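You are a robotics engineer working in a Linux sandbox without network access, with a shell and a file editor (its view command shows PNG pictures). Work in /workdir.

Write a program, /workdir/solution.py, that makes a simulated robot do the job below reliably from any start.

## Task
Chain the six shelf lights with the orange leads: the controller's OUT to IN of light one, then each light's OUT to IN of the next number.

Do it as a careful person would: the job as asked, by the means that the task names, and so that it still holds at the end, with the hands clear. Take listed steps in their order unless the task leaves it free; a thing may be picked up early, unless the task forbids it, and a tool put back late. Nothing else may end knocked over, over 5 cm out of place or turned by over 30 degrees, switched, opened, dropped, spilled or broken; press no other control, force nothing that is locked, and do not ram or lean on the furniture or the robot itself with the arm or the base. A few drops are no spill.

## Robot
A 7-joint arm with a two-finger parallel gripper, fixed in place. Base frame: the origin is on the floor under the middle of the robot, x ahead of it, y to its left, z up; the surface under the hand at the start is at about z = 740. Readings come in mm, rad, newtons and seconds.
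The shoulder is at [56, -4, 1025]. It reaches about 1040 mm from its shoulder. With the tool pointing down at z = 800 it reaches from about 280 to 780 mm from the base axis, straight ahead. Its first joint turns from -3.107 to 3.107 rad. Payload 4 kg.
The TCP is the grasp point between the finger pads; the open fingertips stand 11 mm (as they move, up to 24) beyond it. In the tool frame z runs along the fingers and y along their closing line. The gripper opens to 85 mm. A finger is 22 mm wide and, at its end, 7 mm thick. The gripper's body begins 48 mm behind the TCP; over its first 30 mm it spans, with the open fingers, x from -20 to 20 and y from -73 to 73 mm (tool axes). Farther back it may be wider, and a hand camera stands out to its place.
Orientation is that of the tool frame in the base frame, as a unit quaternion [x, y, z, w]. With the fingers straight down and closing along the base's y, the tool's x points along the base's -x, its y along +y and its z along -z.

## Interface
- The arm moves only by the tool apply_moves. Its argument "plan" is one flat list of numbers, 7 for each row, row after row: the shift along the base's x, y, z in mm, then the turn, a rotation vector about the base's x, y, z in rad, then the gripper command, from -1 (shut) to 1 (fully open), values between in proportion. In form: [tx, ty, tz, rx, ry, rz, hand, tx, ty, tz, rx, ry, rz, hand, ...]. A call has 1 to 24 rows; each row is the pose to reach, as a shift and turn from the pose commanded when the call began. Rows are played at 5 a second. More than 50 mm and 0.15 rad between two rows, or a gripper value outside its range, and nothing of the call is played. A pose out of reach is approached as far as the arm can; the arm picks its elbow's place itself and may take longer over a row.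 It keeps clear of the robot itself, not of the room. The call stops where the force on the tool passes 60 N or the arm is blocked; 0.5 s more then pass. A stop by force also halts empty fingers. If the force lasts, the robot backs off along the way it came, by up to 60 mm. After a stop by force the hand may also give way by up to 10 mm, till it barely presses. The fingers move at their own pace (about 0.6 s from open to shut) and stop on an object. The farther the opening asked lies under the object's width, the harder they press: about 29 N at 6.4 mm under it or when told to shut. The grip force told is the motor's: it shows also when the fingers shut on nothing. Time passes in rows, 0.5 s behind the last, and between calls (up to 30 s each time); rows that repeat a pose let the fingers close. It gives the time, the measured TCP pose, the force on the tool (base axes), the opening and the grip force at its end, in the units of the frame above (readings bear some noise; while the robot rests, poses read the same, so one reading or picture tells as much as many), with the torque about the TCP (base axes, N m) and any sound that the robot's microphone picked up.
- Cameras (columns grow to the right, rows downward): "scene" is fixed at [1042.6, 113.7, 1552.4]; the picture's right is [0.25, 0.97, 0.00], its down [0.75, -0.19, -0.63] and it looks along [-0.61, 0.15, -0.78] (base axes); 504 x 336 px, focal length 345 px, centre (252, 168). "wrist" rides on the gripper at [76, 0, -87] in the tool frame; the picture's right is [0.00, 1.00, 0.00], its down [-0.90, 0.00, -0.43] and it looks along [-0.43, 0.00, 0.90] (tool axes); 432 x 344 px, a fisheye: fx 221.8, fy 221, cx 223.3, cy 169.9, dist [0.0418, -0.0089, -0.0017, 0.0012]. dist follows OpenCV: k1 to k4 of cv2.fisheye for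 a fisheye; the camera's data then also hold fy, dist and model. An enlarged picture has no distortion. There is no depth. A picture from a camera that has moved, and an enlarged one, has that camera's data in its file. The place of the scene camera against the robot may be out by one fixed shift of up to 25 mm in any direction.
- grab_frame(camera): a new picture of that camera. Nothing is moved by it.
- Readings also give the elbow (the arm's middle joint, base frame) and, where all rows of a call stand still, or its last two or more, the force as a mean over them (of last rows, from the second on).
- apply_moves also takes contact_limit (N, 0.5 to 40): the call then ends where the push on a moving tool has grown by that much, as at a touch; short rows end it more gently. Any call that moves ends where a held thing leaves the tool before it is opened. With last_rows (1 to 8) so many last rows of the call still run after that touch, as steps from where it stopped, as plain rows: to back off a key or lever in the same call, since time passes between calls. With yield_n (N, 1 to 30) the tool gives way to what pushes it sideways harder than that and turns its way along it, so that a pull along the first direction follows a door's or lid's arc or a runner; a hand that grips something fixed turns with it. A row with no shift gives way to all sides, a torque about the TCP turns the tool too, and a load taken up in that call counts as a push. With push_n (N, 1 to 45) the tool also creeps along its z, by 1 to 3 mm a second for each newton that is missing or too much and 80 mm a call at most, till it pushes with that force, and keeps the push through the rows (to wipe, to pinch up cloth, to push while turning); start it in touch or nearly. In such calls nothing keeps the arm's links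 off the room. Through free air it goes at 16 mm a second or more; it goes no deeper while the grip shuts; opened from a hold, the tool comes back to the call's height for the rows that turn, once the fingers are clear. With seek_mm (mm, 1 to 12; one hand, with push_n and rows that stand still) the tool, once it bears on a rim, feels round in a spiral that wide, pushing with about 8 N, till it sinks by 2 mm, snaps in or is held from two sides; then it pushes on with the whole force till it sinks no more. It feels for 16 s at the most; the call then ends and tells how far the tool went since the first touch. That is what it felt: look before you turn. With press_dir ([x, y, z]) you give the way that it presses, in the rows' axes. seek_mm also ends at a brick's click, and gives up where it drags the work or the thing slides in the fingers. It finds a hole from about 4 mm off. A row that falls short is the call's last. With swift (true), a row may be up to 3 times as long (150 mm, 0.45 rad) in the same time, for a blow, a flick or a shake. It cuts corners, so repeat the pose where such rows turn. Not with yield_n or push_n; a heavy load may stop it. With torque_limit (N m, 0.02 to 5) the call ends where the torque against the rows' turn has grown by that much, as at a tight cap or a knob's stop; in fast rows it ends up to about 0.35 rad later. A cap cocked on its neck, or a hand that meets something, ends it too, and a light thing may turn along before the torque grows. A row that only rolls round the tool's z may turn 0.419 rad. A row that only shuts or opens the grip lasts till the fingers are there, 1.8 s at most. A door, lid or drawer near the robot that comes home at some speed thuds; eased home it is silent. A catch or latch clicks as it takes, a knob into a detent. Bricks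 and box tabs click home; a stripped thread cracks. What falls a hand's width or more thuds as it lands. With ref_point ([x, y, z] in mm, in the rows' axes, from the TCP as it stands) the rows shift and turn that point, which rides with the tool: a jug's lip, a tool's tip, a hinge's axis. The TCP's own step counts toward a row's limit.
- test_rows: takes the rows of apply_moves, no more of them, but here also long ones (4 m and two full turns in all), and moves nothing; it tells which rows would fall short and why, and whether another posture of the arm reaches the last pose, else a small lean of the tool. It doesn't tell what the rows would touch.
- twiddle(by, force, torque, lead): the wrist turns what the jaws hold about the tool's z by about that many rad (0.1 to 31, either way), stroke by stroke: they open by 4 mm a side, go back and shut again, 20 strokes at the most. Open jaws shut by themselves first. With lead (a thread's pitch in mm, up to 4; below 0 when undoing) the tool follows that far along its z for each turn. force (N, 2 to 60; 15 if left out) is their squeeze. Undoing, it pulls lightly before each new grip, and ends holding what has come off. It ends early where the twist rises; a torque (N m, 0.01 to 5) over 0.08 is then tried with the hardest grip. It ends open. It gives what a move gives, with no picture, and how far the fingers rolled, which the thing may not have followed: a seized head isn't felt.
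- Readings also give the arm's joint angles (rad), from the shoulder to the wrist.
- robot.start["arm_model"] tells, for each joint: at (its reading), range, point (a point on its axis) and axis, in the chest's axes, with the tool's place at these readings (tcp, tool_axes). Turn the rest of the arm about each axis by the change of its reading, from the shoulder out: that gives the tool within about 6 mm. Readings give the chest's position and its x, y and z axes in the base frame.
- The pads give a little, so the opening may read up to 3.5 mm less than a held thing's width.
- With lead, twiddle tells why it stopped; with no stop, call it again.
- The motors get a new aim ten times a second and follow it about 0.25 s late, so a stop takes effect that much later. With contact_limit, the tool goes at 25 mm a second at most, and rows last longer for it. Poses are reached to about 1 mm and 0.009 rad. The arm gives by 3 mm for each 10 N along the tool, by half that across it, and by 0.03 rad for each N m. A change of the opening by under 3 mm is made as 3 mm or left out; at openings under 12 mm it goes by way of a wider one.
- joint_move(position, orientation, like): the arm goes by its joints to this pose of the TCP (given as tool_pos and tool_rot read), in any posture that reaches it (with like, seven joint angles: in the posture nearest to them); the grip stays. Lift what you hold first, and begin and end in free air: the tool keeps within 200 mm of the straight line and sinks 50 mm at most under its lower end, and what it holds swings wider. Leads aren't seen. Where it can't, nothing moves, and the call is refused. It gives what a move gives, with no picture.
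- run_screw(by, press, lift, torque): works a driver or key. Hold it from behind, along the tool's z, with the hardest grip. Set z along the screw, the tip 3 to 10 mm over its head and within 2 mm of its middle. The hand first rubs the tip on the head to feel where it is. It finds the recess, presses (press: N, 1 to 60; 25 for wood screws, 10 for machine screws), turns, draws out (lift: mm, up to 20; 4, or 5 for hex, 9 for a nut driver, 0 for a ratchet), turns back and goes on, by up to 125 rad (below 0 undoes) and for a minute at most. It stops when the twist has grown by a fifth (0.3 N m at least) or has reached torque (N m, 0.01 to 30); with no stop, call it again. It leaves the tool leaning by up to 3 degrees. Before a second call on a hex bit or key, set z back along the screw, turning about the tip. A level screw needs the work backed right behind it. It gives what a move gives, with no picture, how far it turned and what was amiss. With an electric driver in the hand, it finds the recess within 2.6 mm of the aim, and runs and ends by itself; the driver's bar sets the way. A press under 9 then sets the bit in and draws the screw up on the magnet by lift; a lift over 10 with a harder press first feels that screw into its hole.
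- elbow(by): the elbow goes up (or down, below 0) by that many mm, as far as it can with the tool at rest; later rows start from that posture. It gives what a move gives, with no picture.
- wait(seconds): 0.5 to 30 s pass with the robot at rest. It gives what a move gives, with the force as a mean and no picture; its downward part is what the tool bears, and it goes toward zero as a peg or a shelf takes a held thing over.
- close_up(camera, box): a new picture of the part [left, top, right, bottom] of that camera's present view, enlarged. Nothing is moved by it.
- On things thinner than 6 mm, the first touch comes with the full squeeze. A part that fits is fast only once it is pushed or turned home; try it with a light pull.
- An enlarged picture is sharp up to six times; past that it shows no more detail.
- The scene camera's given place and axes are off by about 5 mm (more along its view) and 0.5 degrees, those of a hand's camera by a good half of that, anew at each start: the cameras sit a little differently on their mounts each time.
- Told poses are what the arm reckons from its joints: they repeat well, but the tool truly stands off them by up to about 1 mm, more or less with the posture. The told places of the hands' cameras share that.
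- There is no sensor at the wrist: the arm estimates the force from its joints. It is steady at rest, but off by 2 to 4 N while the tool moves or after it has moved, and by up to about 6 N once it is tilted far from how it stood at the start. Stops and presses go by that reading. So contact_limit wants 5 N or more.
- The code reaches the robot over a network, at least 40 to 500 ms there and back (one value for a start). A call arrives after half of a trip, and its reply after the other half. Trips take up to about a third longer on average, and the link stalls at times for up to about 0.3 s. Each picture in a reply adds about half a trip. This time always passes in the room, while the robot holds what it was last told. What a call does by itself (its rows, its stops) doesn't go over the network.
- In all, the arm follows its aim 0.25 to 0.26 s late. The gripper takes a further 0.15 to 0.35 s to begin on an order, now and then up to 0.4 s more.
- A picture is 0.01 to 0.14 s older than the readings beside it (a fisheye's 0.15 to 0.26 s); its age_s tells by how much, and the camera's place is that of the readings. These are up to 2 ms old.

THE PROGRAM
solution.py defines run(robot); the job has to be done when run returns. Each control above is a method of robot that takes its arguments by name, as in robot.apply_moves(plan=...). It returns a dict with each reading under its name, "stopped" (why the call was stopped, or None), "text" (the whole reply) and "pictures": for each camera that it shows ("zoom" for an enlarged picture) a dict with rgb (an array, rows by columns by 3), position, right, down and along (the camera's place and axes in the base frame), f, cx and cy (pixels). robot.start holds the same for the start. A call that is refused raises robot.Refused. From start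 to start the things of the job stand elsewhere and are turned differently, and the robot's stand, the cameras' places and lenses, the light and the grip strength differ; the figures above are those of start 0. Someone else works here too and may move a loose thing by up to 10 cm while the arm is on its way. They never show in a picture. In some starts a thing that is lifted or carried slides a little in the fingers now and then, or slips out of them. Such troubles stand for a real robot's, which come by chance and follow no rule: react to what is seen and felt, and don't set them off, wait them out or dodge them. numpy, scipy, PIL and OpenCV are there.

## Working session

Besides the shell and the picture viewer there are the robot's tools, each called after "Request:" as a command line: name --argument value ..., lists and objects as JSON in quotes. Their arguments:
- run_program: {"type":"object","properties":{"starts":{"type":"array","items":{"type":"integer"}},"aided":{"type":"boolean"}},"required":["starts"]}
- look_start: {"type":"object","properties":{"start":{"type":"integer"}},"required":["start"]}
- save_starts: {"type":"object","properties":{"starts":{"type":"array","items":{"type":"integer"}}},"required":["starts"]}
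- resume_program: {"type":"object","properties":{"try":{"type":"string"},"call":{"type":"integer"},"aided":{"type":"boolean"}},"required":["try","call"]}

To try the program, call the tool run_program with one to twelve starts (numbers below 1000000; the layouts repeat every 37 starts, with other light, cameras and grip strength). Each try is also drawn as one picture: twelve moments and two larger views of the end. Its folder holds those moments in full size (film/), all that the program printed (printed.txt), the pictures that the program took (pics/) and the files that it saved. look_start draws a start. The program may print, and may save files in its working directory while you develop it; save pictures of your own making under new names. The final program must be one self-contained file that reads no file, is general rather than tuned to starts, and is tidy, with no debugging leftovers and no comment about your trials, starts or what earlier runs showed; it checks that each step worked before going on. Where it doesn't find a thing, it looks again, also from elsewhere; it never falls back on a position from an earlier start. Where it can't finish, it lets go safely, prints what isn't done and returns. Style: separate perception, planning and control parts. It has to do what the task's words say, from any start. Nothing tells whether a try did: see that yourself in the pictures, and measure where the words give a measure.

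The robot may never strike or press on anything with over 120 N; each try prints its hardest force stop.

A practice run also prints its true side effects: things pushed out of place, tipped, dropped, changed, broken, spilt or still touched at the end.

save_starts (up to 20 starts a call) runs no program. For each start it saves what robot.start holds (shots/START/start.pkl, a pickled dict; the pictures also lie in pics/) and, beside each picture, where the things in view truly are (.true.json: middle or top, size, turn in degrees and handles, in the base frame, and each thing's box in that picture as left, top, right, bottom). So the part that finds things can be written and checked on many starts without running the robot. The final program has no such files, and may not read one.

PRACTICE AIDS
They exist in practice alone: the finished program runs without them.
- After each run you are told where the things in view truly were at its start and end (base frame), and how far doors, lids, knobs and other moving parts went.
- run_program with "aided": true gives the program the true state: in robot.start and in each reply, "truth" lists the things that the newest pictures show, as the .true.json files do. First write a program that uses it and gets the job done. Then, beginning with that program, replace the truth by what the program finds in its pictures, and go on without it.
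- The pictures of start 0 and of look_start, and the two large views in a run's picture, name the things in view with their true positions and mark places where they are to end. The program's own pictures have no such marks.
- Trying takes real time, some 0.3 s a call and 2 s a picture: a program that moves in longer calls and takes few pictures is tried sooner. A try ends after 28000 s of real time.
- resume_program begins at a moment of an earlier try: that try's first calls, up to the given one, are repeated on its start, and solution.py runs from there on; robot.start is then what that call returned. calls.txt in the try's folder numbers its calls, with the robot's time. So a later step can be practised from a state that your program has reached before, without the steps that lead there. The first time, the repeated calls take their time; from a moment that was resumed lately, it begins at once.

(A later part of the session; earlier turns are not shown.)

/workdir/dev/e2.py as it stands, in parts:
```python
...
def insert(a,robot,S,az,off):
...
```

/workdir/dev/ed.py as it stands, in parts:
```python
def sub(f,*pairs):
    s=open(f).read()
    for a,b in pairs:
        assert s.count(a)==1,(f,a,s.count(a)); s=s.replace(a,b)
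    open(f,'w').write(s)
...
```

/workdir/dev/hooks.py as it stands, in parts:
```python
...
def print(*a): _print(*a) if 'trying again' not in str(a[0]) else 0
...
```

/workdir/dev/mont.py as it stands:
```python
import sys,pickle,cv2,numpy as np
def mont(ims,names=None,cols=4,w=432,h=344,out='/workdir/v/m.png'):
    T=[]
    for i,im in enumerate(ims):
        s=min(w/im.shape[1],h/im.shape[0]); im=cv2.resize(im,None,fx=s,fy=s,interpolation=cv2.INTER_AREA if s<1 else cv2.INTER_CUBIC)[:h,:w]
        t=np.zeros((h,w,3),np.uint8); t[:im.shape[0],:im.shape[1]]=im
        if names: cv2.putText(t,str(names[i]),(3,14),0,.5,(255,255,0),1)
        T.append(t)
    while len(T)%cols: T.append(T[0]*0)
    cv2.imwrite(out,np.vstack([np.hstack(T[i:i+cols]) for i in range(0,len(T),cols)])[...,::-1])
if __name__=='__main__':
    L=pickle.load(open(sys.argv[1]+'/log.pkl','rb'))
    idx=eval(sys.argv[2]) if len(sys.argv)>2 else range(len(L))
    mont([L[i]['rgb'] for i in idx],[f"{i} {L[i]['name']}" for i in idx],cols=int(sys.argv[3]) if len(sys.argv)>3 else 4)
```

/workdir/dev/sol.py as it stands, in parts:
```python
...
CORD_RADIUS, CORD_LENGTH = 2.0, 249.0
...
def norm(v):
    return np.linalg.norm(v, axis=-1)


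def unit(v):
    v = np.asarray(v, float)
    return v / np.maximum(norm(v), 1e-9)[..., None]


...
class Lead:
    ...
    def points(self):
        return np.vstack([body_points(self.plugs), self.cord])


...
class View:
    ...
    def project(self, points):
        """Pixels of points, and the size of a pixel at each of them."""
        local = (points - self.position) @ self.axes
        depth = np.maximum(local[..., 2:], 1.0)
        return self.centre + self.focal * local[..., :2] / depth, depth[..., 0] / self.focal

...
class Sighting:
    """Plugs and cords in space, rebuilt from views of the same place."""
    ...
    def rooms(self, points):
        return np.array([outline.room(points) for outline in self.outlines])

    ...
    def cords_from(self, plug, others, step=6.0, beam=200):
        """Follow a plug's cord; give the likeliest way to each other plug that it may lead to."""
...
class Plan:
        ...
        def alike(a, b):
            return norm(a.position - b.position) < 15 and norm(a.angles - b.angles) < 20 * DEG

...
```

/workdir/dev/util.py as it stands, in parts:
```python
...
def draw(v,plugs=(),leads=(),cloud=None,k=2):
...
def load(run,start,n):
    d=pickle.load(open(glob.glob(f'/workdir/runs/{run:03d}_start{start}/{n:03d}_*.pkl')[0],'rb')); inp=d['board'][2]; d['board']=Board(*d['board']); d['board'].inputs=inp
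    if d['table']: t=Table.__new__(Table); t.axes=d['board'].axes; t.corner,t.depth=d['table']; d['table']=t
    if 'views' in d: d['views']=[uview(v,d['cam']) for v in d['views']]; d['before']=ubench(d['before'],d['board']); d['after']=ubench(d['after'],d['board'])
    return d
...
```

```bash
cd /workdir && cat src/40_leads.py
```

```text
# --------------------------------------------------------------------------
# Perception: plugs and cords
# --------------------------------------------------------------------------

class Outline:
    """The orange parts of a view, as a distance from their edge."""

    ORANGE, AMBER_HUE = 0.14, 0.445

    def __init__(self, view, board):
        self.view = view
        rgb = cv2.GaussianBlur(view.rgb, (0, 0), 0.5)
        self.size = np.array(rgb.shape[1::-1])
        rays = view.rays(np.stack(np.meshgrid(*map(np.arange, self.size)), axis=-1))
        self.sight = np.where(view.rgb.max(axis=2) > 0, board.sight(view.position, rays) + 5, 0)
        if view.hand:
            pose, gap = view.hand
            self.sight = np.minimum(self.sight, first_hit(pose.to_tool(view.position), rays @ pose.axes, HandShape.boxes(gap)))
        smooth = cv2.GaussianBlur(rgb, (0, 0), 0.8)
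        amber = smooth[..., 1] - smooth[..., 2] > self.AMBER_HUE * (smooth[..., 0] - smooth[..., 2])
        lenses = board.lenses + LENS_HEIGHT * UP - view.position
        at_lens = (norm(lenses) ** 2 - (rays @ lenses.T) ** 2 < (0.68 * LENS_DIAMETER) ** 2).any(axis=2)
        strength = np.where(amber & at_lens, 0, redness(rgb)).astype(np.float32)
        fine = (cv2.resize(strength, None, fx=3, fy=3) > self.ORANGE).astype(np.uint8)
        inward, outside = (cv2.distanceTransform(m, cv2.DIST_L2, cv2.DIST_MASK_PRECISE) for m in (fine, 1 - fine))
        self.inside = cv2.blur(np.where(fine, inward - 0.5, 0.5 - outside), (3, 3))[1::3, 1::3] / 3

    def room(self, points):
        """Radius of the biggest ball round each point that looks all orange; NaN where it isn't seen."""
        pixels, pixel_size = self.view.project(points)
        within = np.clip(pixels, 0, self.size - 1)
        inside = ndimage.map_coordinates(self.inside, [within[..., 1], within[..., 0]], order=1)
        columns, rows = np.moveaxis(np.rint(within).astype(int), -1, 0)
        seen = (within == pixels).all(axis=-1) & (norm(points - self.view.position) < self.sight[rows, columns])
        return np.where(seen, inside * pixel_size, np.nan)

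    def ridge_rays(self):
        """Rays through the middle lines of the orange parts."""
        ridge = (self.inside > 0.5) & (self.inside > cv2.dilate(self.inside, disc(3)) - 0.35)
        return self.view.rays(np.argwhere(ridge)[:, ::-1])


def sphere_directions(count):
    z = 1 - 2 * (np.arange(count) + 0.5) / count
    angle = np.arange(count) * np.pi * (3 - np.sqrt(5))
    return np.column_stack([np.sqrt(1 - z * z) * np.cos(angle), np.sqrt(1 - z * z) * np.sin(angle), z])


class PlugShape:
    """Probe points inside of a plug, and how far points lie from its outline."""

    half = np.array([BODY_HALF + 0.25, BODY_HALF + 0.25, (BODY_FRONT - BODY_REAR) / 2]) - BODY_ROUNDING
    middle = np.array([0, 0, (BODY_FRONT + BODY_REAR) / 2])
    edges = [*itertools.product((-1, 1), (-1, 1), (-0.8, -0.3, 0.3, 0.8)), (1, 0, 1), (-1, 0, 1), (0, 1, 1), (0, -1, 1), (0, 0, 1)]
    probes = np.vstack([middle + half * edges, np.outer(TAIL_END + np.array([5, 2, -2, -6]), UP)])
    weights = np.where(np.arange(len(probes)) < len(edges), 1.0, 2.5)
    pin = np.outer([PIN_TIP - 6, PIN_TIP - 3, PIN_TIP], UP)
    tail = np.outer(TAIL_END + np.array([8, 5, 2, -2, -6]), UP)
    tail_radii = np.array([4.7, 4.15, 3.4, 2.4, 2.1])

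    @classmethod
    def room(cls, points, sight):
        """Distance of points from the orange outline as seen along `sight`, all in the plug's axes."""
        normals = unit(np.cross(sight[..., None, :] + 1e-6, np.eye(3)))
        extent = np.abs(normals) @ cls.half
        body = (extent[..., None] - np.abs(normals @ (points - cls.middle).T)).min(axis=-2) + BODY_ROUNDING
        offsets = points - cls.tail[:, None]
        across = np.sqrt(np.maximum(norm(offsets) ** 2 - np.tensordot(sight, offsets, (-1, -1)) ** 2, 0))
        return np.maximum(body, (cls.tail_radii[:, None] - across).max(axis=-2))


class Sighting:
    """Plugs and cords in space, rebuilt from views of the same place."""

    FAIR_FIT, WORST_FIT, WORST_DOUBT = 0.6, 1.0, 30.0

    def __init__(self, views, board):
        self.views, self.board = views, board
        self.outlines = [Outline(view, board) for view in views]
        self.eyes = np.array([view.position for view in views]).reshape(-1, 3)

    def rooms(self, points):
        return np.array([outline.room(points) for outline in self.outlines])

    def cloud(self, reach=230.0):
        """Points that look orange from all sides, and the thickness at each."""
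        points, thickness = [np.zeros((0, 3))], [np.zeros(0)]
        heights = self.board.table + np.arange(0, reach, 2.0)
        for outline in self.outlines:
            rays, eye = outline.ridge_rays()[:, None], outline.view.position
            trials = eye + rays * (heights[:, None] - eye[2]) / np.minimum(rays[..., 2:], -0.05)
            rooms = self.rooms(trials)
            witnesses = np.isfinite(rooms).sum(axis=0)
            room = np.nan_to_num(rooms, nan=np.inf).min(axis=0)
            lying = heights < self.board.table + 2 * BODY_HALF + 4
            room[witnesses < np.where(lying, 2, min(3, max(2, len(self.views))))] = -1
            peak = (room > 0.6) & (room == ndimage.maximum_filter1d(room, 9, axis=1))
            points.append(trials[peak])
            thickness.append(room[peak])
        return np.concatenate(points), np.concatenate(thickness)

    def compare(self, probes, centres, axes):
        """The room seen and the room expected at the probes, by view, trial plug and probe."""
        sight = np.einsum("vki,kij->vkj", unit(centres - self.eyes[:, None]), axes)
        points = centres[:, :, None] + probes @ axes.transpose(0, 2, 1)
        return np.array([o.room(p) for o, p in zip(self.outlines, points)]), PlugShape.room(probes, sight)

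    def misfits(self, centres, axes):
        """How badly trial plugs match: missing orange counts in full, orange round about less so."""
        errors = np.subtract(*self.compare(PlugShape.probes, centres, axes))
        seen = np.isfinite(errors)
        costs = np.nan_to_num(np.where(errors < 0, np.minimum(-errors, 5), np.minimum(errors, 1.0)))
        mean = (costs * PlugShape.weights).sum(axis=(0, 2)) / np.maximum(seen.sum(axis=(0, 2)), 1)
        at_pin, expected = self.compare(PlugShape.pin, centres, axes)
        stray = np.nan_to_num(np.clip(at_pin - np.maximum(expected, -2), 0, 2)).mean(axis=(0, 2))
        in_view = np.average(seen, 2, PlugShape.weights).sum(axis=0) >= min(1.75, 0.6 * len(self.views))
        return np.where(in_view, mean + 0.1 * stray, np.inf)

    def refined(self, guesses, rounds=14, hold=(0.0,) * 6):
        """Trial plugs, each moved to where its outline matches best.  Every view may be off
        by a little.  `hold` is the stiffness with which shift and turn stay at the guess."""
        count = len(self.views)
        start, start_axes = np.array([g.centre for g in guesses]), np.array([g.axes for g in guesses])
        stiffness = np.r_[hold, np.full(3 * count, 2.0 if count > 1 else 1e6)]
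        damping = np.r_[[0.15] * 3, [25.0] * 3, np.zeros(3 * count)]
        x = np.zeros((len(guesses), len(stiffness)))

        def posed(x):
            return start + x[:, :3] + x[:, 6:].reshape(-1, count, 3).swapaxes(0, 1), turn(x[:, 3:6]) @ start_axes

        def errors_at(x):
            return np.subtract(*self.compare(PlugShape.probes, *posed(x))).swapaxes(0, 1)

        for scale in np.geomspace(2.0, 0.6, rounds):
            errors = errors_at(x)
            nudges = np.eye(6, x.shape[1]) * np.repeat([0.3, 0.02], 3)[:, None]
            slopes = np.nan_to_num(np.stack([(errors_at(x + h) - errors) / h.sum() for h in nudges], axis=-1))
            own = slopes[..., None, :3] * np.eye(count)[:, None, :, None]
            slopes = np.concatenate([slopes, own.reshape(*errors.shape, -1)], axis=-1).reshape(len(x), -1, x.shape[1])
            errors = np.nan_to_num(errors).reshape(len(x), -1, 1)
            weighted = (slopes * (1 + (errors / scale) ** 2) ** np.where(errors > 0, -1.5, -0.5)).swapaxes(1, 2)
            x = x - np.linalg.solve(weighted @ slopes + np.diag(stiffness + damping),
                                    weighted @ errors + (stiffness * x)[..., None])[..., 0]
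        centres, axes = posed(x)
        misfits = self.misfits(centres, axes) + 0.04 * (x[:, 6:] ** 2).sum(axis=1) / count
        return sorted(map(Plug, start + x[:, :3], axes, misfits), key=lambda plug: plug.misfit)

    def plug_at(self, seed):
        """The plug that best explains a thick spot."""
        directions = sphere_directions(400)
        shifts = np.array([-9.0, -6, -3, 0, 3, 6, 9])
        stations = np.array([-27, -21, -17, -12, -7, 0, 7, 11, 17, 20.0])
        profile = np.array([2, 2.8, 3.9, 5, 6.5, 6.5, 6, 2, -1, -1])
        points = seed + directions[:, None, None] * (shifts[:, None] + stations)[..., None]
        errors = np.nan_to_num(self.rooms(points) - profile)
        costs = np.where(errors < 0, np.minimum(-errors, 6) * (profile > 0), 0.4 * np.minimum(errors, 3)).sum(axis=(0, 3))
        guesses = []
        for _ in range(6):
            i, j = np.unravel_index(costs.argmin(), costs.shape)
            guesses += [Plug.along(seed + shifts[j] * directions[i], directions[i], roll * DEG) for roll in (0, 30, 60)]
            costs[directions @ directions[i] > 0.85] = np.inf
        if seed[2] < self.board.table + 3 * BODY_HALF:
            guesses += [Plug.along(level(seed) + UP * (self.board.table + BODY_HALF), way) for way in ring(np.zeros(3), 1, 10)]
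        return self.refined(self.refined(guesses, rounds=6)[:5])[0]

    def plug_in(self, socket):
        """The plug that stands in a socket, or None."""
        plug = self.refined([seated_plug(socket, roll * DEG) for roll in (0, 30, 60)], hold=(0.3, 0.3, 0.1, 100, 100, 0))[0]
        offset = plug.centre - seated_plug(socket).centre
        stands = norm(level(offset)) < 3.5 and abs(offset[2]) < 9 and plug.direction[2] < -0.96
        return plug if stands and plug.misfit < 1.3 and not self.refutes(body_points([plug]), 4.0) else None

    def shows(self, points):
        return np.isfinite(self.rooms(points)).sum(axis=0) >= 2

    def blur(self, plug):
        """By how much one pixel in the views leaves a plug's place in doubt."""
        knowledge = 1e-4 * np.eye(3)
        for view, rooms in zip(self.views, self.rooms(plug.point(np.linspace(TAIL_END - 6, PIN_TIP, 8)))):
            way = unit(plug.centre - view.position)
            knowledge += np.isfinite(rooms).mean() ** 3 * (np.eye(3) - np.outer(way, way)) / view.project(plug.centre)[1] ** 2
        return np.linalg.eigvalsh(knowledge)[0] ** -0.5

    def refutes(self, points, room=-2.5):
        """Whether points of a thing turn out not to be orange."""
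        return np.sum((self.rooms(points) < room).sum(axis=0) >= min(2, len(self.views))) >= 2

    def plugs(self, known=()):
        """The plugs in view, apart from those that are known."""
        found = []
        points, thickness = self.cloud()
        seeds = points[np.argsort(-thickness)[:np.sum(thickness > 4.6)]]
        seeds = seeds[nearest_distance(seeds, body_points(known)) > 10]
        while len(seeds) and len(found) < 40:
            found.append(self.plug_at(seeds[0]))
            explained = body_points(found[-1:] if found[-1].misfit < self.FAIR_FIT else [])
            seeds = seeds[(nearest_distance(seeds, explained) > 10) & (norm(seeds - seeds[0]) > 6)]
        kept = []
        for plug in sorted(found, key=lambda plug: plug.misfit):
            apart = nearest_distance(body_points([plug]), body_points([*kept, *known])).min() > 9
            if plug.misfit < self.WORST_FIT and apart and self.board.clearance(plug.centre) > 1:
                kept.append(replace(plug, blur=self.blur(plug)))
        return kept

    def cords_from(self, plug, others, step=6.0, beam=200):
        """Follow a plug's cord; give the likeliest way to each other plug that it may lead to."""
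        bends = np.array([[0, 0]] + [size * heading((i + size * 3) * np.pi / 4)[:2] for size in (0.12, 0.28, 0.55) for i in range(8)])
        bend_costs = 5.0 * norm(bends) ** 2
        paths, ways, costs = plug.point(TAIL_END)[None, None], -plug.direction[None], np.zeros(1)
        best = {}
        for length in np.arange(step, 1.15 * CORD_LENGTH, step):
            side = unit(np.cross(ways, [0.01, 0.02, 1]))
            turned = unit(ways[:, None] + bends @ np.stack([side, np.cross(ways, side)], axis=1))
            points = (paths[:, -1:] + step * turned).reshape(-1, 3)
            lack = np.nan_to_num(np.clip(0.8 * CORD_RADIUS - self.rooms(points), 0, 5), nan=1.0)
            totals = (costs[:, None] + bend_costs).ravel() + 0.5 * (lack ** 2).mean(axis=0)
            order = np.argsort(totals)[:6 * beam]
            cells = np.rint(points[order] / 2) @ [1e3, 1e6, 1e9] + np.rint(turned.reshape(-1, 3)[order] * 4) @ [1, 10, 100]
            order = order[np.sort(np.unique(cells, return_index=True)[1])][:beam]
            totals[order] += 0.2 * np.clip(1 - self.board.clearance(points[order]), 0, 5) ** 2
            paths = np.concatenate([paths[order // len(bends)], points[order, None]], axis=1)
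            ways, costs = turned.reshape(-1, 3)[order], totals[order]
            for k, other in enumerate(others if length > 0.8 * CORD_LENGTH else []):
                offset = other.point(TAIL_END) - paths[:, -1]
                ahead = offset @ other.direction
                miss = norm(offset - np.clip(ahead, 0, step)[:, None] * other.direction)
                doubts = costs + 0.3 * miss ** 2 + 6 * (1 - ways @ other.direction) + ((length + ahead - CORD_LENGTH) / 8) ** 2
                if other is not plug and doubts.min() < (best[k].doubt if k in best else self.WORST_DOUBT):
                    best[k] = Lead((plug, other), paths[doubts.argmin()], doubts.min())
            if costs.min() > self.WORST_DOUBT:
                break
        return [lead for lead in best.values() if self.shows(lead.cord).mean() > 0.75]

    def leads(self, plugs):
        """Pair plugs up by their cords."""
        options = sorted((lead for plug in plugs for lead in self.cords_from(plug, plugs)), key=lambda lead: lead.doubt)
        leads = []
        for option in options:
            if not any(a is b for lead in leads for a in lead.plugs for b in option.plugs):
                leads.append(option)
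        return leads


def settled(plug, board, slack=0.2):
    """A plug that seems to lie flat on the table, within `slack`, put exactly so.  One that
    is propped up by its cord keeps its pitch; its roll gives way to the fingers."""
    height = plug.centre[2] - board.table - BODY_HALF
    if abs(height) < 14 * slack and abs(plug.direction[2]) < slack:
        upright = lying_plug(plug.centre, bearing(plug.direction), board.table)
    else:
        upright = Plug.along(plug.centre - UP * min(height, 0), plug.direction) if height < 6 else plug
    return replace(plug, centre=upright.centre, axes=upright.axes)


def orange_spots(view, board):
    """Places on the table round the board where a view shows orange."""
    grid = plan_grid(level(board.middle) + UP * (board.table + BODY_HALF), heading(0), 750, 750, 1.5)
    rgb = view.colours(grid)
    spots = grid[(redness(rgb) > 0.16) & (warmth(rgb) > 0.33) & (rgb[..., 1] > 1.2 * rgb[..., 2])]
    return spots[(board.distance_beside(spots) > 0) & (board.distance_beside(spots) < 400)]


def biggest_patch(spots, reach=210.0):
    """The biggest group of spots that hang together, as far as one look can take it in."""
    cells = np.unique(np.rint(spots / 10), axis=0) * 10
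    labels = connected_components(norm(cells[:, None] - cells) < 45)[1]
    patch = cells[labels == np.bincount(labels).argmax()]
    end = patch[norm(patch - patch.mean(axis=0)).argmax()]
    within = norm(patch[:, None] - patch) < reach
    return patch[within[np.argmax(within.sum(axis=1) * (norm(patch - end) < reach))]]


class Bench:
    """What is known of the leads: the plugs that stand in the sockets, in the order of the board's
    sockets, the leads that have been traced, and the loose plugs whose cords have not."""

    SHARP = 2.2

    def __init__(self, board):
        self.board = board
        self.standing = [None] * len(board.sockets)
        self.leads, self.strays = [], []

    def socket_of(self, plug):
        """The number of the socket that a plug stands in, or None."""
        near = [i for i, other in enumerate(self.standing) if other and norm(other.centre - plug.centre) < 10]
        return near[0] if near else None

    def lead_from(self, socket):
        """The lead that begins in the socket with that number, or None."""
        both_ways = (way for lead in self.leads for way in (lead, lead.reversed()))
        return next((lead for lead in both_ways if self.socket_of(lead.plugs[0]) == socket), None)

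    @property
    def arches(self):
        """The leads that join the two sockets of a link, by that link."""
        leads = {link: self.lead_from(2 * link) for link in self.board.links}
        return {link: lead for link, lead in leads.items() if lead and self.socket_of(lead.plugs[1]) == 2 * link + 1}

    @property
    def loose(self):
        return [lead for lead in self.leads if all(self.socket_of(plug) is None for plug in lead.plugs)]

    @property
    def free_plugs(self):
        return [plug for lead in self.leads for plug in lead.plugs if self.socket_of(plug) is None] + self.strays

    def forget(self, plug):
        """Drop what is known of a plug that is being moved, and of its lead."""
        def is_other(other):
            return other is not None and norm(other.centre - plug.centre) > 8

        self.leads = [lead for lead in self.leads if not lead.has(plug)]
        self.strays = list(filter(is_other, self.strays))
        self.standing = [other if is_other(other) else None for other in self.standing]

    def sharpest(self, plug):
        """A plug just seen, or what a closer look has shown of it before."""
        same = [old for old in self.free_plugs if plug.blur > 1.5 and norm(old.centre - plug.centre) < min(2 * plug.blur, 12)]
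        return min([plug, *same], key=lambda plug: plug.blur)

    def move_with_board(self, old, new):
        """Take the standing plugs and the finished links along from the board's old pose to its new one."""
        def moved(plug):
            return plug and plug.in_tool(old).in_base(new)

        arches = [Lead(tuple(map(moved, lead.plugs)), new.to_base(old.to_tool(lead.cord)), lead.doubt) for lead in self.arches.values()]
        self.leads, self.standing = self.loose + arches, list(map(moved, self.standing))

    def settle(self, lead):
        held = [self.socket_of(plug) is not None for plug in lead.plugs]
        plugs = (plug if fast else settled(plug, self.board, 0.06 if any(held) else 0.2) for plug, fast in zip(lead.plugs, held))
        return replace(lead, plugs=tuple(plugs))

    def update(self, sighting):
        arches = self.arches
        for i, socket in enumerate(self.board.sockets):
            body = body_points([seated_plug(socket)])
            if sighting.shows(body).all():
                self.standing[i] = None if sighting.refutes(body, 1.5) else sighting.plug_in(socket) or self.standing[i]
        arches = {link: lead for link, lead in arches.items() if all(self.standing[2 * link:2 * link + 2])}
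        anchors = [plug for i, plug in enumerate(self.standing) if plug and i // 2 not in arches]
        free = list(map(self.sharpest, sighting.plugs([plug for plug in self.standing if plug])))
        leads = list(map(self.settle, sighting.leads(anchors + free)))
        for link, lead in arches.items():
            leads += sighting.cords_from(self.standing[2 * link], [self.standing[2 * link + 1]]) or [lead]
        for lead in self.leads:
            renewed = nearest_distance(body_points(lead.plugs), body_points([p for new in leads for p in new.plugs])).min() < 6
            if not renewed and not sighting.refutes(lead.points):
                leads.append(lead)
        unseen = [plug for plug in self.strays if not sighting.shows(body_points([plug])).all()]
        traced = body_points([plug for lead in leads for plug in lead.plugs])
        self.leads = leads
        self.strays = [settled(plug, self.board) for plug in free + unseen
                       if nearest_distance(plug.centre, traced) > 8 and plug.misfit < Sighting.FAIR_FIT]

    def obstacles(self, taken=None, leads=None):
        """Everything but the plug that is to be taken and its cord."""
        leads = self.leads if leads is None else leads
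        plugs = [p for lead in leads for p in lead.plugs if self.socket_of(p) is None] + self.strays + [p for p in self.standing if p]
        if taken:
            plugs = [plug for plug in plugs if norm(plug.centre - taken.centre) > 8]
        return Obstacles(self.board, plugs, [lead.cord for lead in leads if not (taken and lead.has(taken))])
```

```bash
cd /workdir && cat dev/t29.py dev/hooks.py dev/util.py dev/lg.sh
```

```text
from util import *
import multiprocessing as mp, os
def cases():
    C=[]
    for f in sorted(glob.glob('runs/01[78]_start*/log.txt')):
        r,s=int(f[5:8]),int(f.split('start')[1].split('/')[0])
        for l in open(f):
            m=re.match(r'\[\d+\] look (\d+) \d+ ([x.]+) (.*)',l)
            if m and int(m[1])<84:
                a=[i for i in range(12) if m[2][i]=='x' and m[2][i^1]=='.']
                if a:
                    k=re.search(rf'(?:(?<![\d,(-]){a[0]}-\([^)]*\)|\)-{a[0]}):(\d+)',m[3])
                    if not k or int(k[1])>13: C.append((r,s,int(m[1]),a[0],k and int(k[1])))
    return C
def one(c):
    r,s,n,a,old=c; d=load(r,s,n); S=Sighting(d['views'],d['board']); B=d['after']; Sighting.WORST_DOUBT=60
    fr=[p for p in B.free_plugs if norm(p.centre-B.standing[a].centre)<270]; t=time.time()
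    if not fr: return ''
    L=S.cords_from(B.standing[a],fr); t=time.time()-t; L2=[l for p in fr for l in S.cords_from(p,[B.standing[a]])]
    return f"{s}.{n}:{old}>{sorted(round(l.doubt) for l in L)}{sorted(round(l.doubt) for l in L2)}".replace(' ','')+(f'({t:.1f}s)' if n%20==3 else '')
if __name__=='__main__':
    with mp.Pool(2) as p: print(' '.join(p.map(one,cases())))


# ---------------- dev hooks ----------------
import pickle as _pk, time as _tm, traceback as _tb
np.set_printoptions(precision=1,suppress=True,linewidth=220)
_D={'n':0,'truth':[],'t':0,'log':[],'job':None,'sum':[]}
_STD=('mean force','stops so far','time','tool_pos','tool_rot','ft_force','moment','finger_gap','finger_force','joint angles','elbow','chest position','chest axes',"joints allow a turn about the tool's z of")
def _log(*a):
    s=' '.join(str(round(float(x),2)) if isinstance(x,(float,np.floating)) else str(x) for x in a); _D['log'].append(f"[{_D['t']:.0f}] {s}")
    open('log.txt','a').write(_D['log'][-1]+'\n')
class _Proxy:
    def __init__(s,r): s._r=r; s.start=r.start; s.Refused=r.Refused
    def __getattr__(s,name):
        f=getattr(s._r,name)
        def g(**k):
            try: r=f(**k)
            except s.Refused as e: _log('  refused',name,str(e)[:150]); raise
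            _D['t']=r.get('time',_D['t']) or _D['t']
            for p in r.get('pictures',{}).values(): p['truth']=r.get('truth') or []; _D['truth']=p['truth']
            if name in('apply_moves','joint_move'):
                ex=[l for l in r['text'].split('\n') if l.split(':')[0] not in _STD and l]
                if ex or r['stopped'] or name=='joint_move' or 'push_n' in k: _log('  ',name,{a:b for a,b in k.items() if a in('push_n','seek_mm','contact_limit')},r['tool_pos'],'F',r['ft_force'],'gap',r['finger_gap'],str(ex or r['stopped']).replace('; the commanded pose is now the measured one','').split(': the force on the tool changed')[0][:200])
            if name=='test_rows' and 'would fall short' in r['text']: _log('   test:',r['text'][:200].replace('\n',' '))
            return r
        return g
def _pv(v): return dict(picture=v.picture,hand=v.hand and (v.hand[0].position,v.hand[0].angles,v.hand[1]))
def _pp(p): return p and (p.centre,p.axes,p.misfit)
def _bench(b): return dict(standing=[_pp(p) for p in b.standing],leads=[([_pp(p) for p in l.plugs],l.cord,l.doubt) for l in b.leads],strays=[_pp(p) for p in b.strays])
def _save(kind,**k):
    j=_D['job'].lookout; b=j.board; _D['n']+=1
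    _pk.dump(dict(k,board=(b.lenses,b.axes[:,0],{k+1:b.sockets[2*k+1] for k in b.links},{k:b.sockets[2*k] for k in b.links}),cam=(j.camera.mount,j.camera.white),scn=(j.scene.mount,j.scene.white),table=j.table and (j.table.corner,j.table.depth.astype(np.float32))),open(f"{_D['n']:03d}_{kind}.pkl",'wb')); return _D['n']
def _uv(p): b=_D['job'].board; return np.rint((p-b.sockets[3])@b.axes+[0,0,TOP_HEIGHT]).astype(int)
def _ang(a): return round((a-bearing(_D['job'].board.axes[:,1]))/DEG)
def _tp(p,T):
    T=[t for t in T if t['name']=='orange plug']
    if not T: return None
    t=min(T,key=lambda t:norm(np.array(t['centre'])-p.centre))
    return t if norm(np.array(t['centre'])-p.centre)<20 else None
def _cmp(p,T):
    t=_tp(p,T)
    return f"err {p.centre-t['centre']} tilt {np.arccos(abs(p.direction[2]))/DEG:.0f}/{t.get('tilt')}" if t else '-'
def _wrap(cls,name,before=None,after=None):
    f=getattr(cls,name)
    def g(s,*a,**k):
        c=before(s,*a,**k) if before else None
        r=f(s,*a,**k)
        if after: after(s,r,c,*a,**k)
        return r
    setattr(cls,name,g)
def _upd(s,r,c,sg):
    n=_save('look',views=[_pv(v) for v in sg.views],before=c,after=_bench(s))
    nm=lambda p: s.socket_of(p) if s.socket_of(p) is not None else tuple(_uv(p.centre).tolist())
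    _log('look',n,len(sg.views),''.join('x' if p else '.' for p in s.standing),' '.join(f"{nm(l.plugs[0])}-{nm(l.plugs[1])}:{l.doubt:.0f}" for l in s.leads).replace(', ',','),'strays',[nm(p) for p in s.strays])
_wrap(Bench,'update',lambda s,sg:_bench(s),_upd)
def _rdy(s,plan):
    _D['kinds']=_D.get('kinds','')+plan.kind[0]
    g=plan.grip; _log('plan',plan.kind,plan.cost,'grip',_uv(g.plug.centre),'pitch',round(-np.arcsin(g.plug.direction[2])/DEG),'c',g.cost,'slant',round(g.slant/DEG),'az',_ang(g.pose.azimuth),'roll',round(g.pose.roll/DEG),'->',plan.socket,'az',_ang(plan.course[-1].azimuth),'aside',plan.way and round(norm(level(plan.way[-2].position-plan.way[-1].position))),'spot',plan.lay and (_uv(plan.lay.centre)[:2].tolist(),_ang(bearing(plan.lay.direction))))
_wrap(Hand,'get_ready',_rdy)
_det=HandCamera.detail
def _detail(s,*a): v=_det(s,*a); _D['detail']=v; return v
HandCamera.detail=_detail
_aim=Hand.aimed
def _aimed(s,g):
    try: r=_aim(s,g)
    finally: n=_save('aim',view=_pv(_D['detail']),plug=_pp(g.plug))
    _log(' aim',n,r.plug.centre-g.plug.centre,_cmp(r.plug,_D['truth'])); return r
Hand.aimed=_aimed
def _meas(s,held,sock):
    p=held.in_base(s.arm.pose); a=s.camera.detail(p.centre,36)
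    n=_save('held',wrist=_pv(a),held=_pp(held)); t=_tp(p,a.picture['truth'])
    _log(' held',n,held.centre,round(np.arcsin(held.direction[0])/DEG),'true',t and (s.arm.pose.to_tool(np.array(t['centre'])),t.get('tilt')),'gap',s.arm.gap)
_wrap(Hand,'push_home',_meas)
_wrap(Bench,'move_with_board',lambda s,a,b:(_log('BOARD MOVED',b.position-a.position,b.azimuth/DEG),_D['sum'].append('board')))
_init=Job.__init__
def _ji(s,*r): _D['job']=s; _init(s,*r)
Job.__init__=_ji
_sf=StepFailed.__init__
def _sfi(s,*a): _sf(s,*a); _log('FAIL',*a,_D['job'] and (_D['job'].arm.pose.position,_D['job'].arm.gap)); _D['sum'].append(f"{_D['t']:.0f}:{a[0][4:24]}")
StepFailed.__init__=_sfi
_run=run
_print=print
def print(*a): _print(*a) if 'trying again' not in str(a[0]) else 0
def run(robot):
    t0=_tm.time()
    try: _run(_Proxy(robot))
    except Exception: open('trace.txt','w').write(_tb.format_exc()); print(_tb.format_exc()[-60:])
    j=_D['job']
    print('real',round(_tm.time()-t0),'sim',_D['t'],j and j.open_links,_D.get('kinds'),j and {k:v for k,v in j.arm.heard.items() if k!='heard'},_D['sum'][:8])
    if j: j.lookout.step_aside(); cv2.imwrite('end.png',j.lookout.scene.cover(ring(j.board.middle,300)).picture['rgb'][...,::-1])
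import sys,pickle,json,time,glob; sys.path.insert(0,'/workdir/dev')
from sol import *
from mont import mont
np.set_printoptions(precision=1,suppress=True,linewidth=200)
def true_plugs(T): return [t for t in T if t['name']=='orange plug']
def cmp(p,T):
    T=true_plugs(T)
    if not T: return 'no truth'
    t=min(T,key=lambda t:norm(np.array(t['centre'])-p.centre)); e=p.centre-t['centre']
    if norm(e)>15: return 'NONE'
    return f"err {e} along {e@p.direction:.1f} dyaw {(bearing(p.direction)/DEG-t['yaw']+45)%90-45:.0f} tilt {np.arccos(abs(p.direction[2]))/DEG:.0f}/{t.get('tilt')}"
def draw(v,plugs=(),leads=(),cloud=None,k=2):
    im=cv2.resize(np.clip(v.rgb,0,255).astype(np.uint8),None,fx=k,fy=k,interpolation=cv2.INTER_CUBIC)
    P=lambda x:np.round((v.project(np.array(x))[0]+.5)*k-.5).astype(np.int32)
    if cloud is not None:
        for q in P(cloud): cv2.circle(im,tuple(map(int,q)),0,(255,255,255))
    for n,l in enumerate(leads): cv2.polylines(im,[P(l.cord)],False,[(0,255,0),(0,255,255),(255,0,255),(0,0,255),(255,255,255),(255,255,0)][n%6])
    for p in plugs:
        for z in (BODY_FRONT,BODY_REAR): cv2.polylines(im,[P(p.centre+np.array([[6,6,z],[6,-6,z],[-6,-6,z],[-6,6,z]])@p.axes.T)],True,(0,0,255))
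        cv2.polylines(im,[P(p.point(np.array([0,22.])))],False,(0,255,0)); cv2.putText(im,f'{p.misfit:.2f}',tuple(map(int,P(p.centre)+12)),0,.6,(255,255,255),1)
    return im
def uview(d,cam):
    h=d['hand']; return View(d['picture'],*cam,h and (Pose(h[0],*h[1]),h[2]))
def ubench(d,board):
    b=Bench(board); P=lambda p:p and Plug(*p)
    b.standing=[P(p) for p in d['standing']]; b.strays=[P(p) for p in d['strays']]; b.leads=[Lead(tuple(map(P,ps)),c,x) for ps,c,x in d['leads']]; return b
def load(run,start,n):
    d=pickle.load(open(glob.glob(f'/workdir/runs/{run:03d}_start{start}/{n:03d}_*.pkl')[0],'rb')); inp=d['board'][2]; d['board']=Board(*d['board']); d['board'].inputs=inp
    if d['table']: t=Table.__new__(Table); t.axes=d['board'].axes; t.corner,t.depth=d['table']; d['table']=t
    if 'views' in d: d['views']=[uview(v,d['cam']) for v in d['views']]; d['before']=ubench(d['before'],d['board']); d['after']=ubench(d['after'],d['board'])
    return d
def zooms(run,start):
    G=[]
    for f in sorted(glob.glob(f'/workdir/runs/{run:03d}_start{start}/pics/*zoom.json')):
        p={k:(np.array(v) if isinstance(v,list) else v) for k,v in json.load(open(f)).items()}; p['rgb']=cv2.imread(f[:-4]+'png')[...,::-1]
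        if G and norm(G[-1][0]['position']-p['position'])<.5 and p['position'][2]<1300: G[-1].append(p)
        else: G.append([p])
    return [stitch(g) for g in G]
def calpics(run,start):
    Z=zooms(run,start); n=[i for i,p in enumerate(Z) if p['position'][2]>1300]; return Z[0],Z[1:n[1]]
#!/bin/bash
# lg.sh run start from to
awk -F'[][]' -v a=$3 -v b=$4 '$2>=a && $2<=b' /workdir/runs/$(printf %03d $1)_start$2/log.txt | grep -v 'test: would\|joint_move {}' | sed -E 's/ (0-1|2-3|4-5|6-7):[0-9]+//g; s/apply_moves //; s/true None //; s/ +/ /g' | cut -c1-${W:-170} | head -${N:-90}
```

```bash
cd /workdir && cat dev/ed.py dev/build.sh && python3 - <<'E'
import sys; sys.path.insert(0,'dev')
from ed import *
sub('src/40_leads.py',
("""            order = np.argsort(totals)[:6 * beam]
            cells = np.rint(points[order] / 2) @ [1e3, 1e6, 1e9] + np.rint(turned.reshape(-1, 3)[order] * 4) @ [1, 10, 100]
            order = order[np.sort(np.unique(cells, return_index=True)[1])][:beam]
""","""            order = best_and_varied(points, turned.reshape(-1, 3), totals, beam)
"""),
('''class PlugShape:''','''def best_and_varied(points, ways, costs, count):
    """Pick cheap ones out of many trial steps, but not too many that are much alike."""
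    def cells(chosen, size, fineness):
        return np.rint(points[chosen] / size) @ [1e3, 1e6, 1e9] + np.rint(ways[chosen] * fineness) @ [1, 10, 100]

    order = np.argsort(costs)
    order = order[np.sort(np.unique(cells(order, 2, 4), return_index=True)[1])]
    region = cells(order, 15, 1)
    grouped = np.argsort(region, kind="stable")
    rank = np.arange(len(order)) - np.searchsorted(region[grouped], region[grouped])
    return order[grouped][np.argsort(costs[order[grouped]] + DIVERSE * rank)[:count]]

DIVERSE = 1.0

class PlugShape:'''))
E
dev/build.sh; time OMP_NUM_THREADS=1 python3 dev/t29.py
```

```text
def sub(f,*pairs):
    s=open(f).read()
    for a,b in pairs:
        assert s.count(a)==1,(f,a,s.count(a)); s=s.replace(a,b)
    open(f,'w').write(s)
def cut(f,a,b,new):
    s=open(f).read(); i=s.index(a); j=s.index(b,i) if b else len(s); open(f,'w').write(s[:i]+new+s[j:])
#!/bin/bash
cd /workdir
if [ "$1" = final ]; then cat src/*.py > solution.py; else cat src/*.py dev/hooks.py $1 > solution.py; fi
cat src/*.py > dev/sol.py
python3 -c "import ast;ast.parse(open('solution.py').read())"
38.33:29>[][11] 39.30:23>[9][9] 3701.35:24>[10][12] 3701.51:19>[25][21] 3703.49:17>[17][19]  3703.52:25>[15][16] 3703.55:None>[54][36] 3703.56:None>[][34,49] 3703.62:None>[][] 3703.63:14>[17][17](0.4s) 3703.66:29>[][30] 3703.67:23>[35][25] 3708.42:30>[6][10]  3711.44:24>[17][30] 3711.46:None>[][43] 3711.47:None>[][37] 3711.48:None>[][40] 3711.49:None>[][38] 3711.51:None>[][35] 3711.52:None>[][34] 3711.53:None>[][42] 3711.54:None>[][36] 3711.56:None>[][39] 3711.57:None>[][38] 3711.58:None>[][40] 3711.59:None>[][38] 3711.61:None>[][36] 3711.62:None>[][35] 3711.63:None>[][35](0.3s) 3711.64:None>[][38] 3711.71:22>[20][22] 3711.73:None>[45][]  3711.75:None>[45][] 3711.76:None>[46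][] 3711.81:None>[][41] 3711.82:None>[32][40] 3711.83:None>[47][33](0.8s)
real	1m10.612s
user	0m54.531s
sys	0m4.141s
```

```bash
cd /workdir && cat dev/t25.py; cat > dev/t30.py <<'E'
from util import *
ims=[]
for a in sys.argv[1:]:
    r,s,n=map(int,a.split(','))
    d=load(r,s,n); S=Sighting(d['views'],d['board']); B=d['after']; Sighting.WORST_DOUBT=70
    an=[i for i in range(12) if B.standing[i] and not B.standing[i^1]][0]
    fr=[p for p in B.free_plugs if norm(p.centre-B.standing[an].centre)<270]
    L=S.cords_from(B.standing[an],fr)+[l for p in fr for l in S.cords_from(p,[B.standing[an]])]
    L.sort(key=lambda l:l.doubt); print(a,[round(l.doubt) for l in L])
    l=L[0]; c=l.cord
    lack=np.nan_to_num(np.clip(.8*CORD_RADIUS-S.rooms(c),0,5),nan=1.0); w=unit(np.diff(c,axis=0)); b=5*np.tan(np.arccos(np.clip((w[1:]*w[:-1]).sum(1),-1,1)))**2
    print(' lack',(0.5*(lack**2).mean(0)).round(1),(0.5*(lack**2).mean(0)).sum()); print(' bend',b.round(1),b.sum(),len(c)*6); print(' z',(c[:,2]-740).round())
    for v in d['views'][:3]:
        px=v.project(l.points)[0]; lo=np.maximum(px.min(0)-25,0).astype(int)*2; hi=(px.max(0)+25).astype(int)*2
        im=draw(v,l.plugs,L[:2])[lo[1]:hi[1],lo[0]:hi[0]]; k=440/max(im.shape[:2]); ims.append(cv2.resize(im,None,fx=k,fy=k))
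mont(ims,3)
E
python3 dev/t30.py 18,3711,46 17,38,33 18,3703,66; cat dev/mont.py | head -20
```

```text
from util import *
r,s=int(sys.argv[1]),int(sys.argv[2]); ims=[];names=[]
Sighting.WORST_DOUBT=150
for n in map(int,sys.argv[3:]):
    d=load(r,s,n); S=Sighting(d['views'],d['board']); B=d['after']
    an=[p for i,p in enumerate(B.standing) if p and i//2 not in B.arches]
    pl=an+B.free_plugs
    L=[l for p in pl for l in S.cords_from(p,pl)]
    for k in B.arches: L+=S.cords_from(B.standing[2*k],[B.standing[2*k+1]])
    for l in L:
        R=S.rooms(l.cord); lack=np.nan_to_num(np.clip(1.6-R,0,5),nan=1.0); w=unit(np.diff(l.cord,axis=0)); bend=5*(norm(np.diff(w,axis=0))**2).sum()
        print(n,[B.socket_of(p) for p in l.plugs],f'doubt {l.doubt:.0f} lack {0.5*(lack**2).mean(0).sum():.0f} nan {0.5*np.isnan(R).mean(0).sum():.0f} bend {bend:.0f} len {6*(len(l.cord)-1)+norm(l.cord[-1]-l.plugs[1].point(TAIL_END)):.0f} shown {S.shows(l.cord).mean():.2f}', np.nanmean(R,axis=1))
    for i,v in enumerate(d['views']): ims.append(draw(v,pl,L,k=1.5)); names.append(f'{n}.{i}')
mont(ims[:6],names[:6],2 if len(ims)<5 else 3)
18,3711,46 [43]
 lack [0.  0.  0.  0.  0.  0.  0.  0.  0.  0.  0.  0.  0.  0.  0.  0.  0.  0.  0.  0.1 0.1 0.1 0.1 0.  0.  0.  0.1 0.  0.  0.  0.  0.  0.  0.  0.  0.  0.  0.  0.  0.9 1.5 2.9 3.  1.3 0.  0. ] 10.013164573210396
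 bend [0.  0.1 0.1 0.1 0.1 0.1 0.1 0.1 0.  0.1 0.1 0.  0.1 0.1 0.1 0.1 0.1 0.1 0.1 0.4 0.4 0.4 0.1 0.1 0.1 0.4 0.1 0.  0.1 0.1 0.1 0.4 0.1 0.1 0.4 1.5 1.5 1.5 1.5 1.5 1.5 1.5 1.5 1.5] 17.764499999999963 276
 z [21. 24. 26. 30. 33. 36. 38. 40. 43. 45. 47. 48. 49. 50. 51. 51. 51. 50. 49. 46. 44. 41. 39. 38. 38. 39. 40. 42. 45. 48. 51. 55. 60. 65. 71. 76. 82. 86. 89. 89. 86. 82. 76. 70. 66. 64.]
17,38,33 [11]
 lack [0.  0.  0.  0.  0.  0.  0.  0.  0.  0.  0.  0.  0.  0.  0.  0.  0.  0.  0.  0.  0.  0.  0.  0.  0.  0.  0.  0.  0.  0.  0.  0.  0.  0.  0.  0.  0.1 0.3 1.1 0.3 0.4] 2.2831180658997754
 bend [0.  0.1 0.  0.1 0.  0.  0.1 0.  0.  0.1 0.  0.1 0.1 0.1 0.1 0.1 0.  0.1 0.  0.1 0.1 0.  0.1 0.1 0.4 0.1 0.  0.1 0.  0.1 0.  0.1 0.  0.1 0.1 0.1 1.5 1.5 1.5] 6.4414999999999 246
 z [ 6.  6.  6.  6.  6.  7.  8.  9. 11. 12. 13. 15. 17. 20. 23. 27. 30. 34. 37. 40. 43. 46. 49. 52. 55. 58. 61. 64. 68. 71. 75. 78. 81. 83. 86. 87. 89. 89. 87. 83. 77.]
18,3703,66 [30, 65]
 lack [0.  0.  0.1 0.2 1.1 0.1 0.1 0.1 0.1 0.1 0.1 0.1 0.1 0.  0.1 0.1 0.  0.  0.1 0.1 0.  0.  0.  0.1 0.  0.1 0.  0.1 0.1 0.1 0.  0.  0.  0.  0.  0.1 0.  0.2 0.2 0.2 0.5 0.7 0.3 0.  0.  0. ] 5.2616185506169275
 bend [0.1 1.5 1.5 0.4 1.5 0.  0.1 0.  0.1 0.1 0.1 0.1 0.4 0.1 0.4 0.1 0.1 0.1 0.4 0.1 0.4 0.1 0.1 0.  0.1 0.1 0.1 0.  0.1 0.1 0.1 0.1 0.1 0.  0.4 1.5 0.4 0.4 0.1 0.4 0.  0.  0.  0.1] 11.234000000000066 276
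 z [28. 30. 32. 35. 37. 39. 40. 41. 43. 44. 46. 48. 50. 50. 50. 49. 48. 46. 46. 45. 44. 44. 45. 46. 48. 49. 51. 52. 52. 53. 53. 54. 55. 57. 58. 59. 60. 61. 61. 61. 63. 63. 63. 63. 63. 63.]
import sys,pickle,cv2,numpy as np
def mont(ims,names=None,cols=4,w=432,h=344,out='/workdir/v/m.png'):
    T=[]
    for i,im in enumerate(ims):
        s=min(w/im.shape[1],h/im.shape[0]); im=cv2.resize(im,None,fx=s,fy=s,interpolation=cv2.INTER_AREA if s<1 else cv2.INTER_CUBIC)[:h,:w]
        t=np.zeros((h,w,3),np.uint8); t[:im.shape[0],:im.shape[1]]=im
        if names: cv2.putText(t,str(names[i]),(3,14),0,.5,(255,255,0),1)
        T.append(t)
    while len(T)%cols: T.append(T[0]*0)
    cv2.imwrite(out,np.vstack([np.hstack(T[i:i+cols]) for i in range(0,len(T),cols)])[...,::-1])
if __name__=='__main__':
    L=pickle.load(open(sys.argv[1]+'/log.pkl','rb'))
    idx=eval(sys.argv[2]) if len(sys.argv)>2 else range(len(L))
    mont([L[i]['rgb'] for i in idx],[f"{i} {L[i]['name']}" for i in idx],cols=int(sys.argv[3]) if len(sys.argv)>3 else 4)Traceback (most recent call last):
  File "/workdir/dev/t30.py", line 16, in <module>
    mont(ims,3)
    ~~~~^^^^^^^
  File "/workdir/dev/mont.py", line 7, in mont
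    if names: cv2.putText(t,str(names[i]),(3,14),0,.5,(255,255,0),1)
                                ~~~~~^^^
TypeError: 'int' object is not subscriptable
```

```bash
cd /workdir && sed -i 's/mont(ims,3)/mont(ims,None,3)/; s/^    print(. lack.*$//' dev/t30.py && python3 dev/t30.py 18,3711,46 17,38,33 18,3703,66
```

```text
18,3711,46 [43]
17,38,33 [11]
18,3703,66 [30, 65]
```

View /workdir/v/m.png

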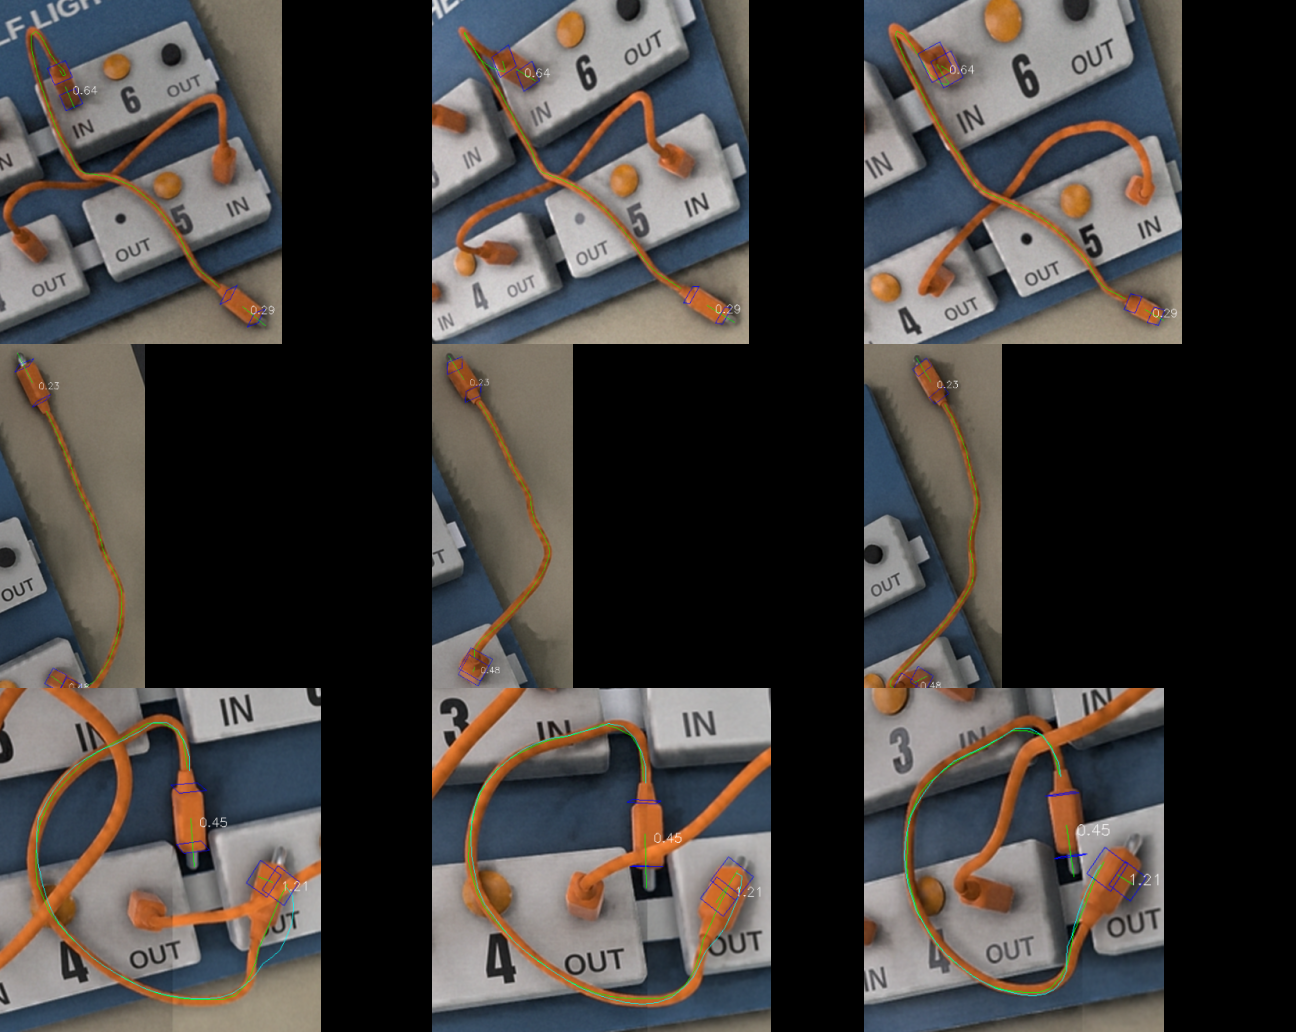

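```bash
cd /workdir && python3 - <<'E'
import sys; sys.path.insert(0,'dev')
from ed import *
sub('src/40_leads.py',
("+ DIVERSE * rank)[:count]]\n\nDIVERSE = 1.0\n","+ rank)[:count]]\n\n"),
("for size in (0.12, 0.28, 0.55) for","for size in (0.12, 0.28, 0.55, 1.0) for"),
("bend_costs = 5.0 * norm(bends) ** 2","bend_costs = 5.0 * np.minimum(norm(bends) ** 2, 0.6 * norm(bends))"),
)
E
dev/build.sh; time OMP_NUM_THREADS=1 python3 dev/t29.py
cat > dev/t31.py <<'E'
from util import *
M=[]
for f in sorted(glob.glob('runs/018_start*/*_look.pkl')):
    if int(f.split('/')[-1][:3])>60: continue
    d=pickle.load(open(f,'rb'))
    for i,(a,b) in enumerate(zip(d['before']['standing'],d['after']['standing'])):
        if b and not a: print(f[5:],i,round(b[2],2),round(b[0][2],1))
        if b: M.append(b[2])
print(np.percentile(M,[10,50,90,97,99]).round(2).tolist())
E
python3 dev/t31.py
```

```text
38.33:29>[12][9] 39.30:23>[9][8] 3701.35:24>[9][10] 3701.51:19>[26][20] 3703.49:17>[17][17]  3703.52:25>[15][16] 3703.55:None>[41][36] 3703.56:None>[][38,48] 3703.62:None>[][] 3703.63:14>[17][16](0.5s) 3703.66:29>[40][30] 3703.67:23>[30][24] 3708.42:30>[6][10]  3711.44:24>[17][17] 3711.46:None>[21][20] 3711.47:None>[21][22] 3711.48:None>[21][20] 3711.49:None>[23][19] 3711.51:None>[21][18] 3711.52:None>[22][17] 3711.53:None>[21][20] 3711.54:None>[21][20] 3711.56:None>[21][21] 3711.57:None>[22][20] 3711.58:None>[23][23] 3711.59:None>[24][21] 3711.61:None>[24][19] 3711.62:None>[28][24] 3711.63:None>[22][19](0.5s) 3711.64:None>[26][21] 3711.71:22>[19][17] 3711.73:None>[42][]  3711.75:None>[44][] 3711.76:None>[48][] 3711.81:None>[][29] 3711.82:None>[27][29] 3711.83:None>[26][28](0.5s)
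018_start3702/009_look.pkl 0 0.5 793.3
018_start3703/055_look.pkl 10 0.95 788.6
018_start3703/059_look.pkl 9 0.81 795.0
018_start3704/024_look.pkl 0 0.62 792.9
018_start3711/051_look.pkl 11 0.56 790.3
018_start3711/056_look.pkl 11 0.59 791.3
[0.51, 0.67, 0.8, 0.89, 0.94]
real	0m42.578s
user	0m58.825s
sys	0m3.340s
```

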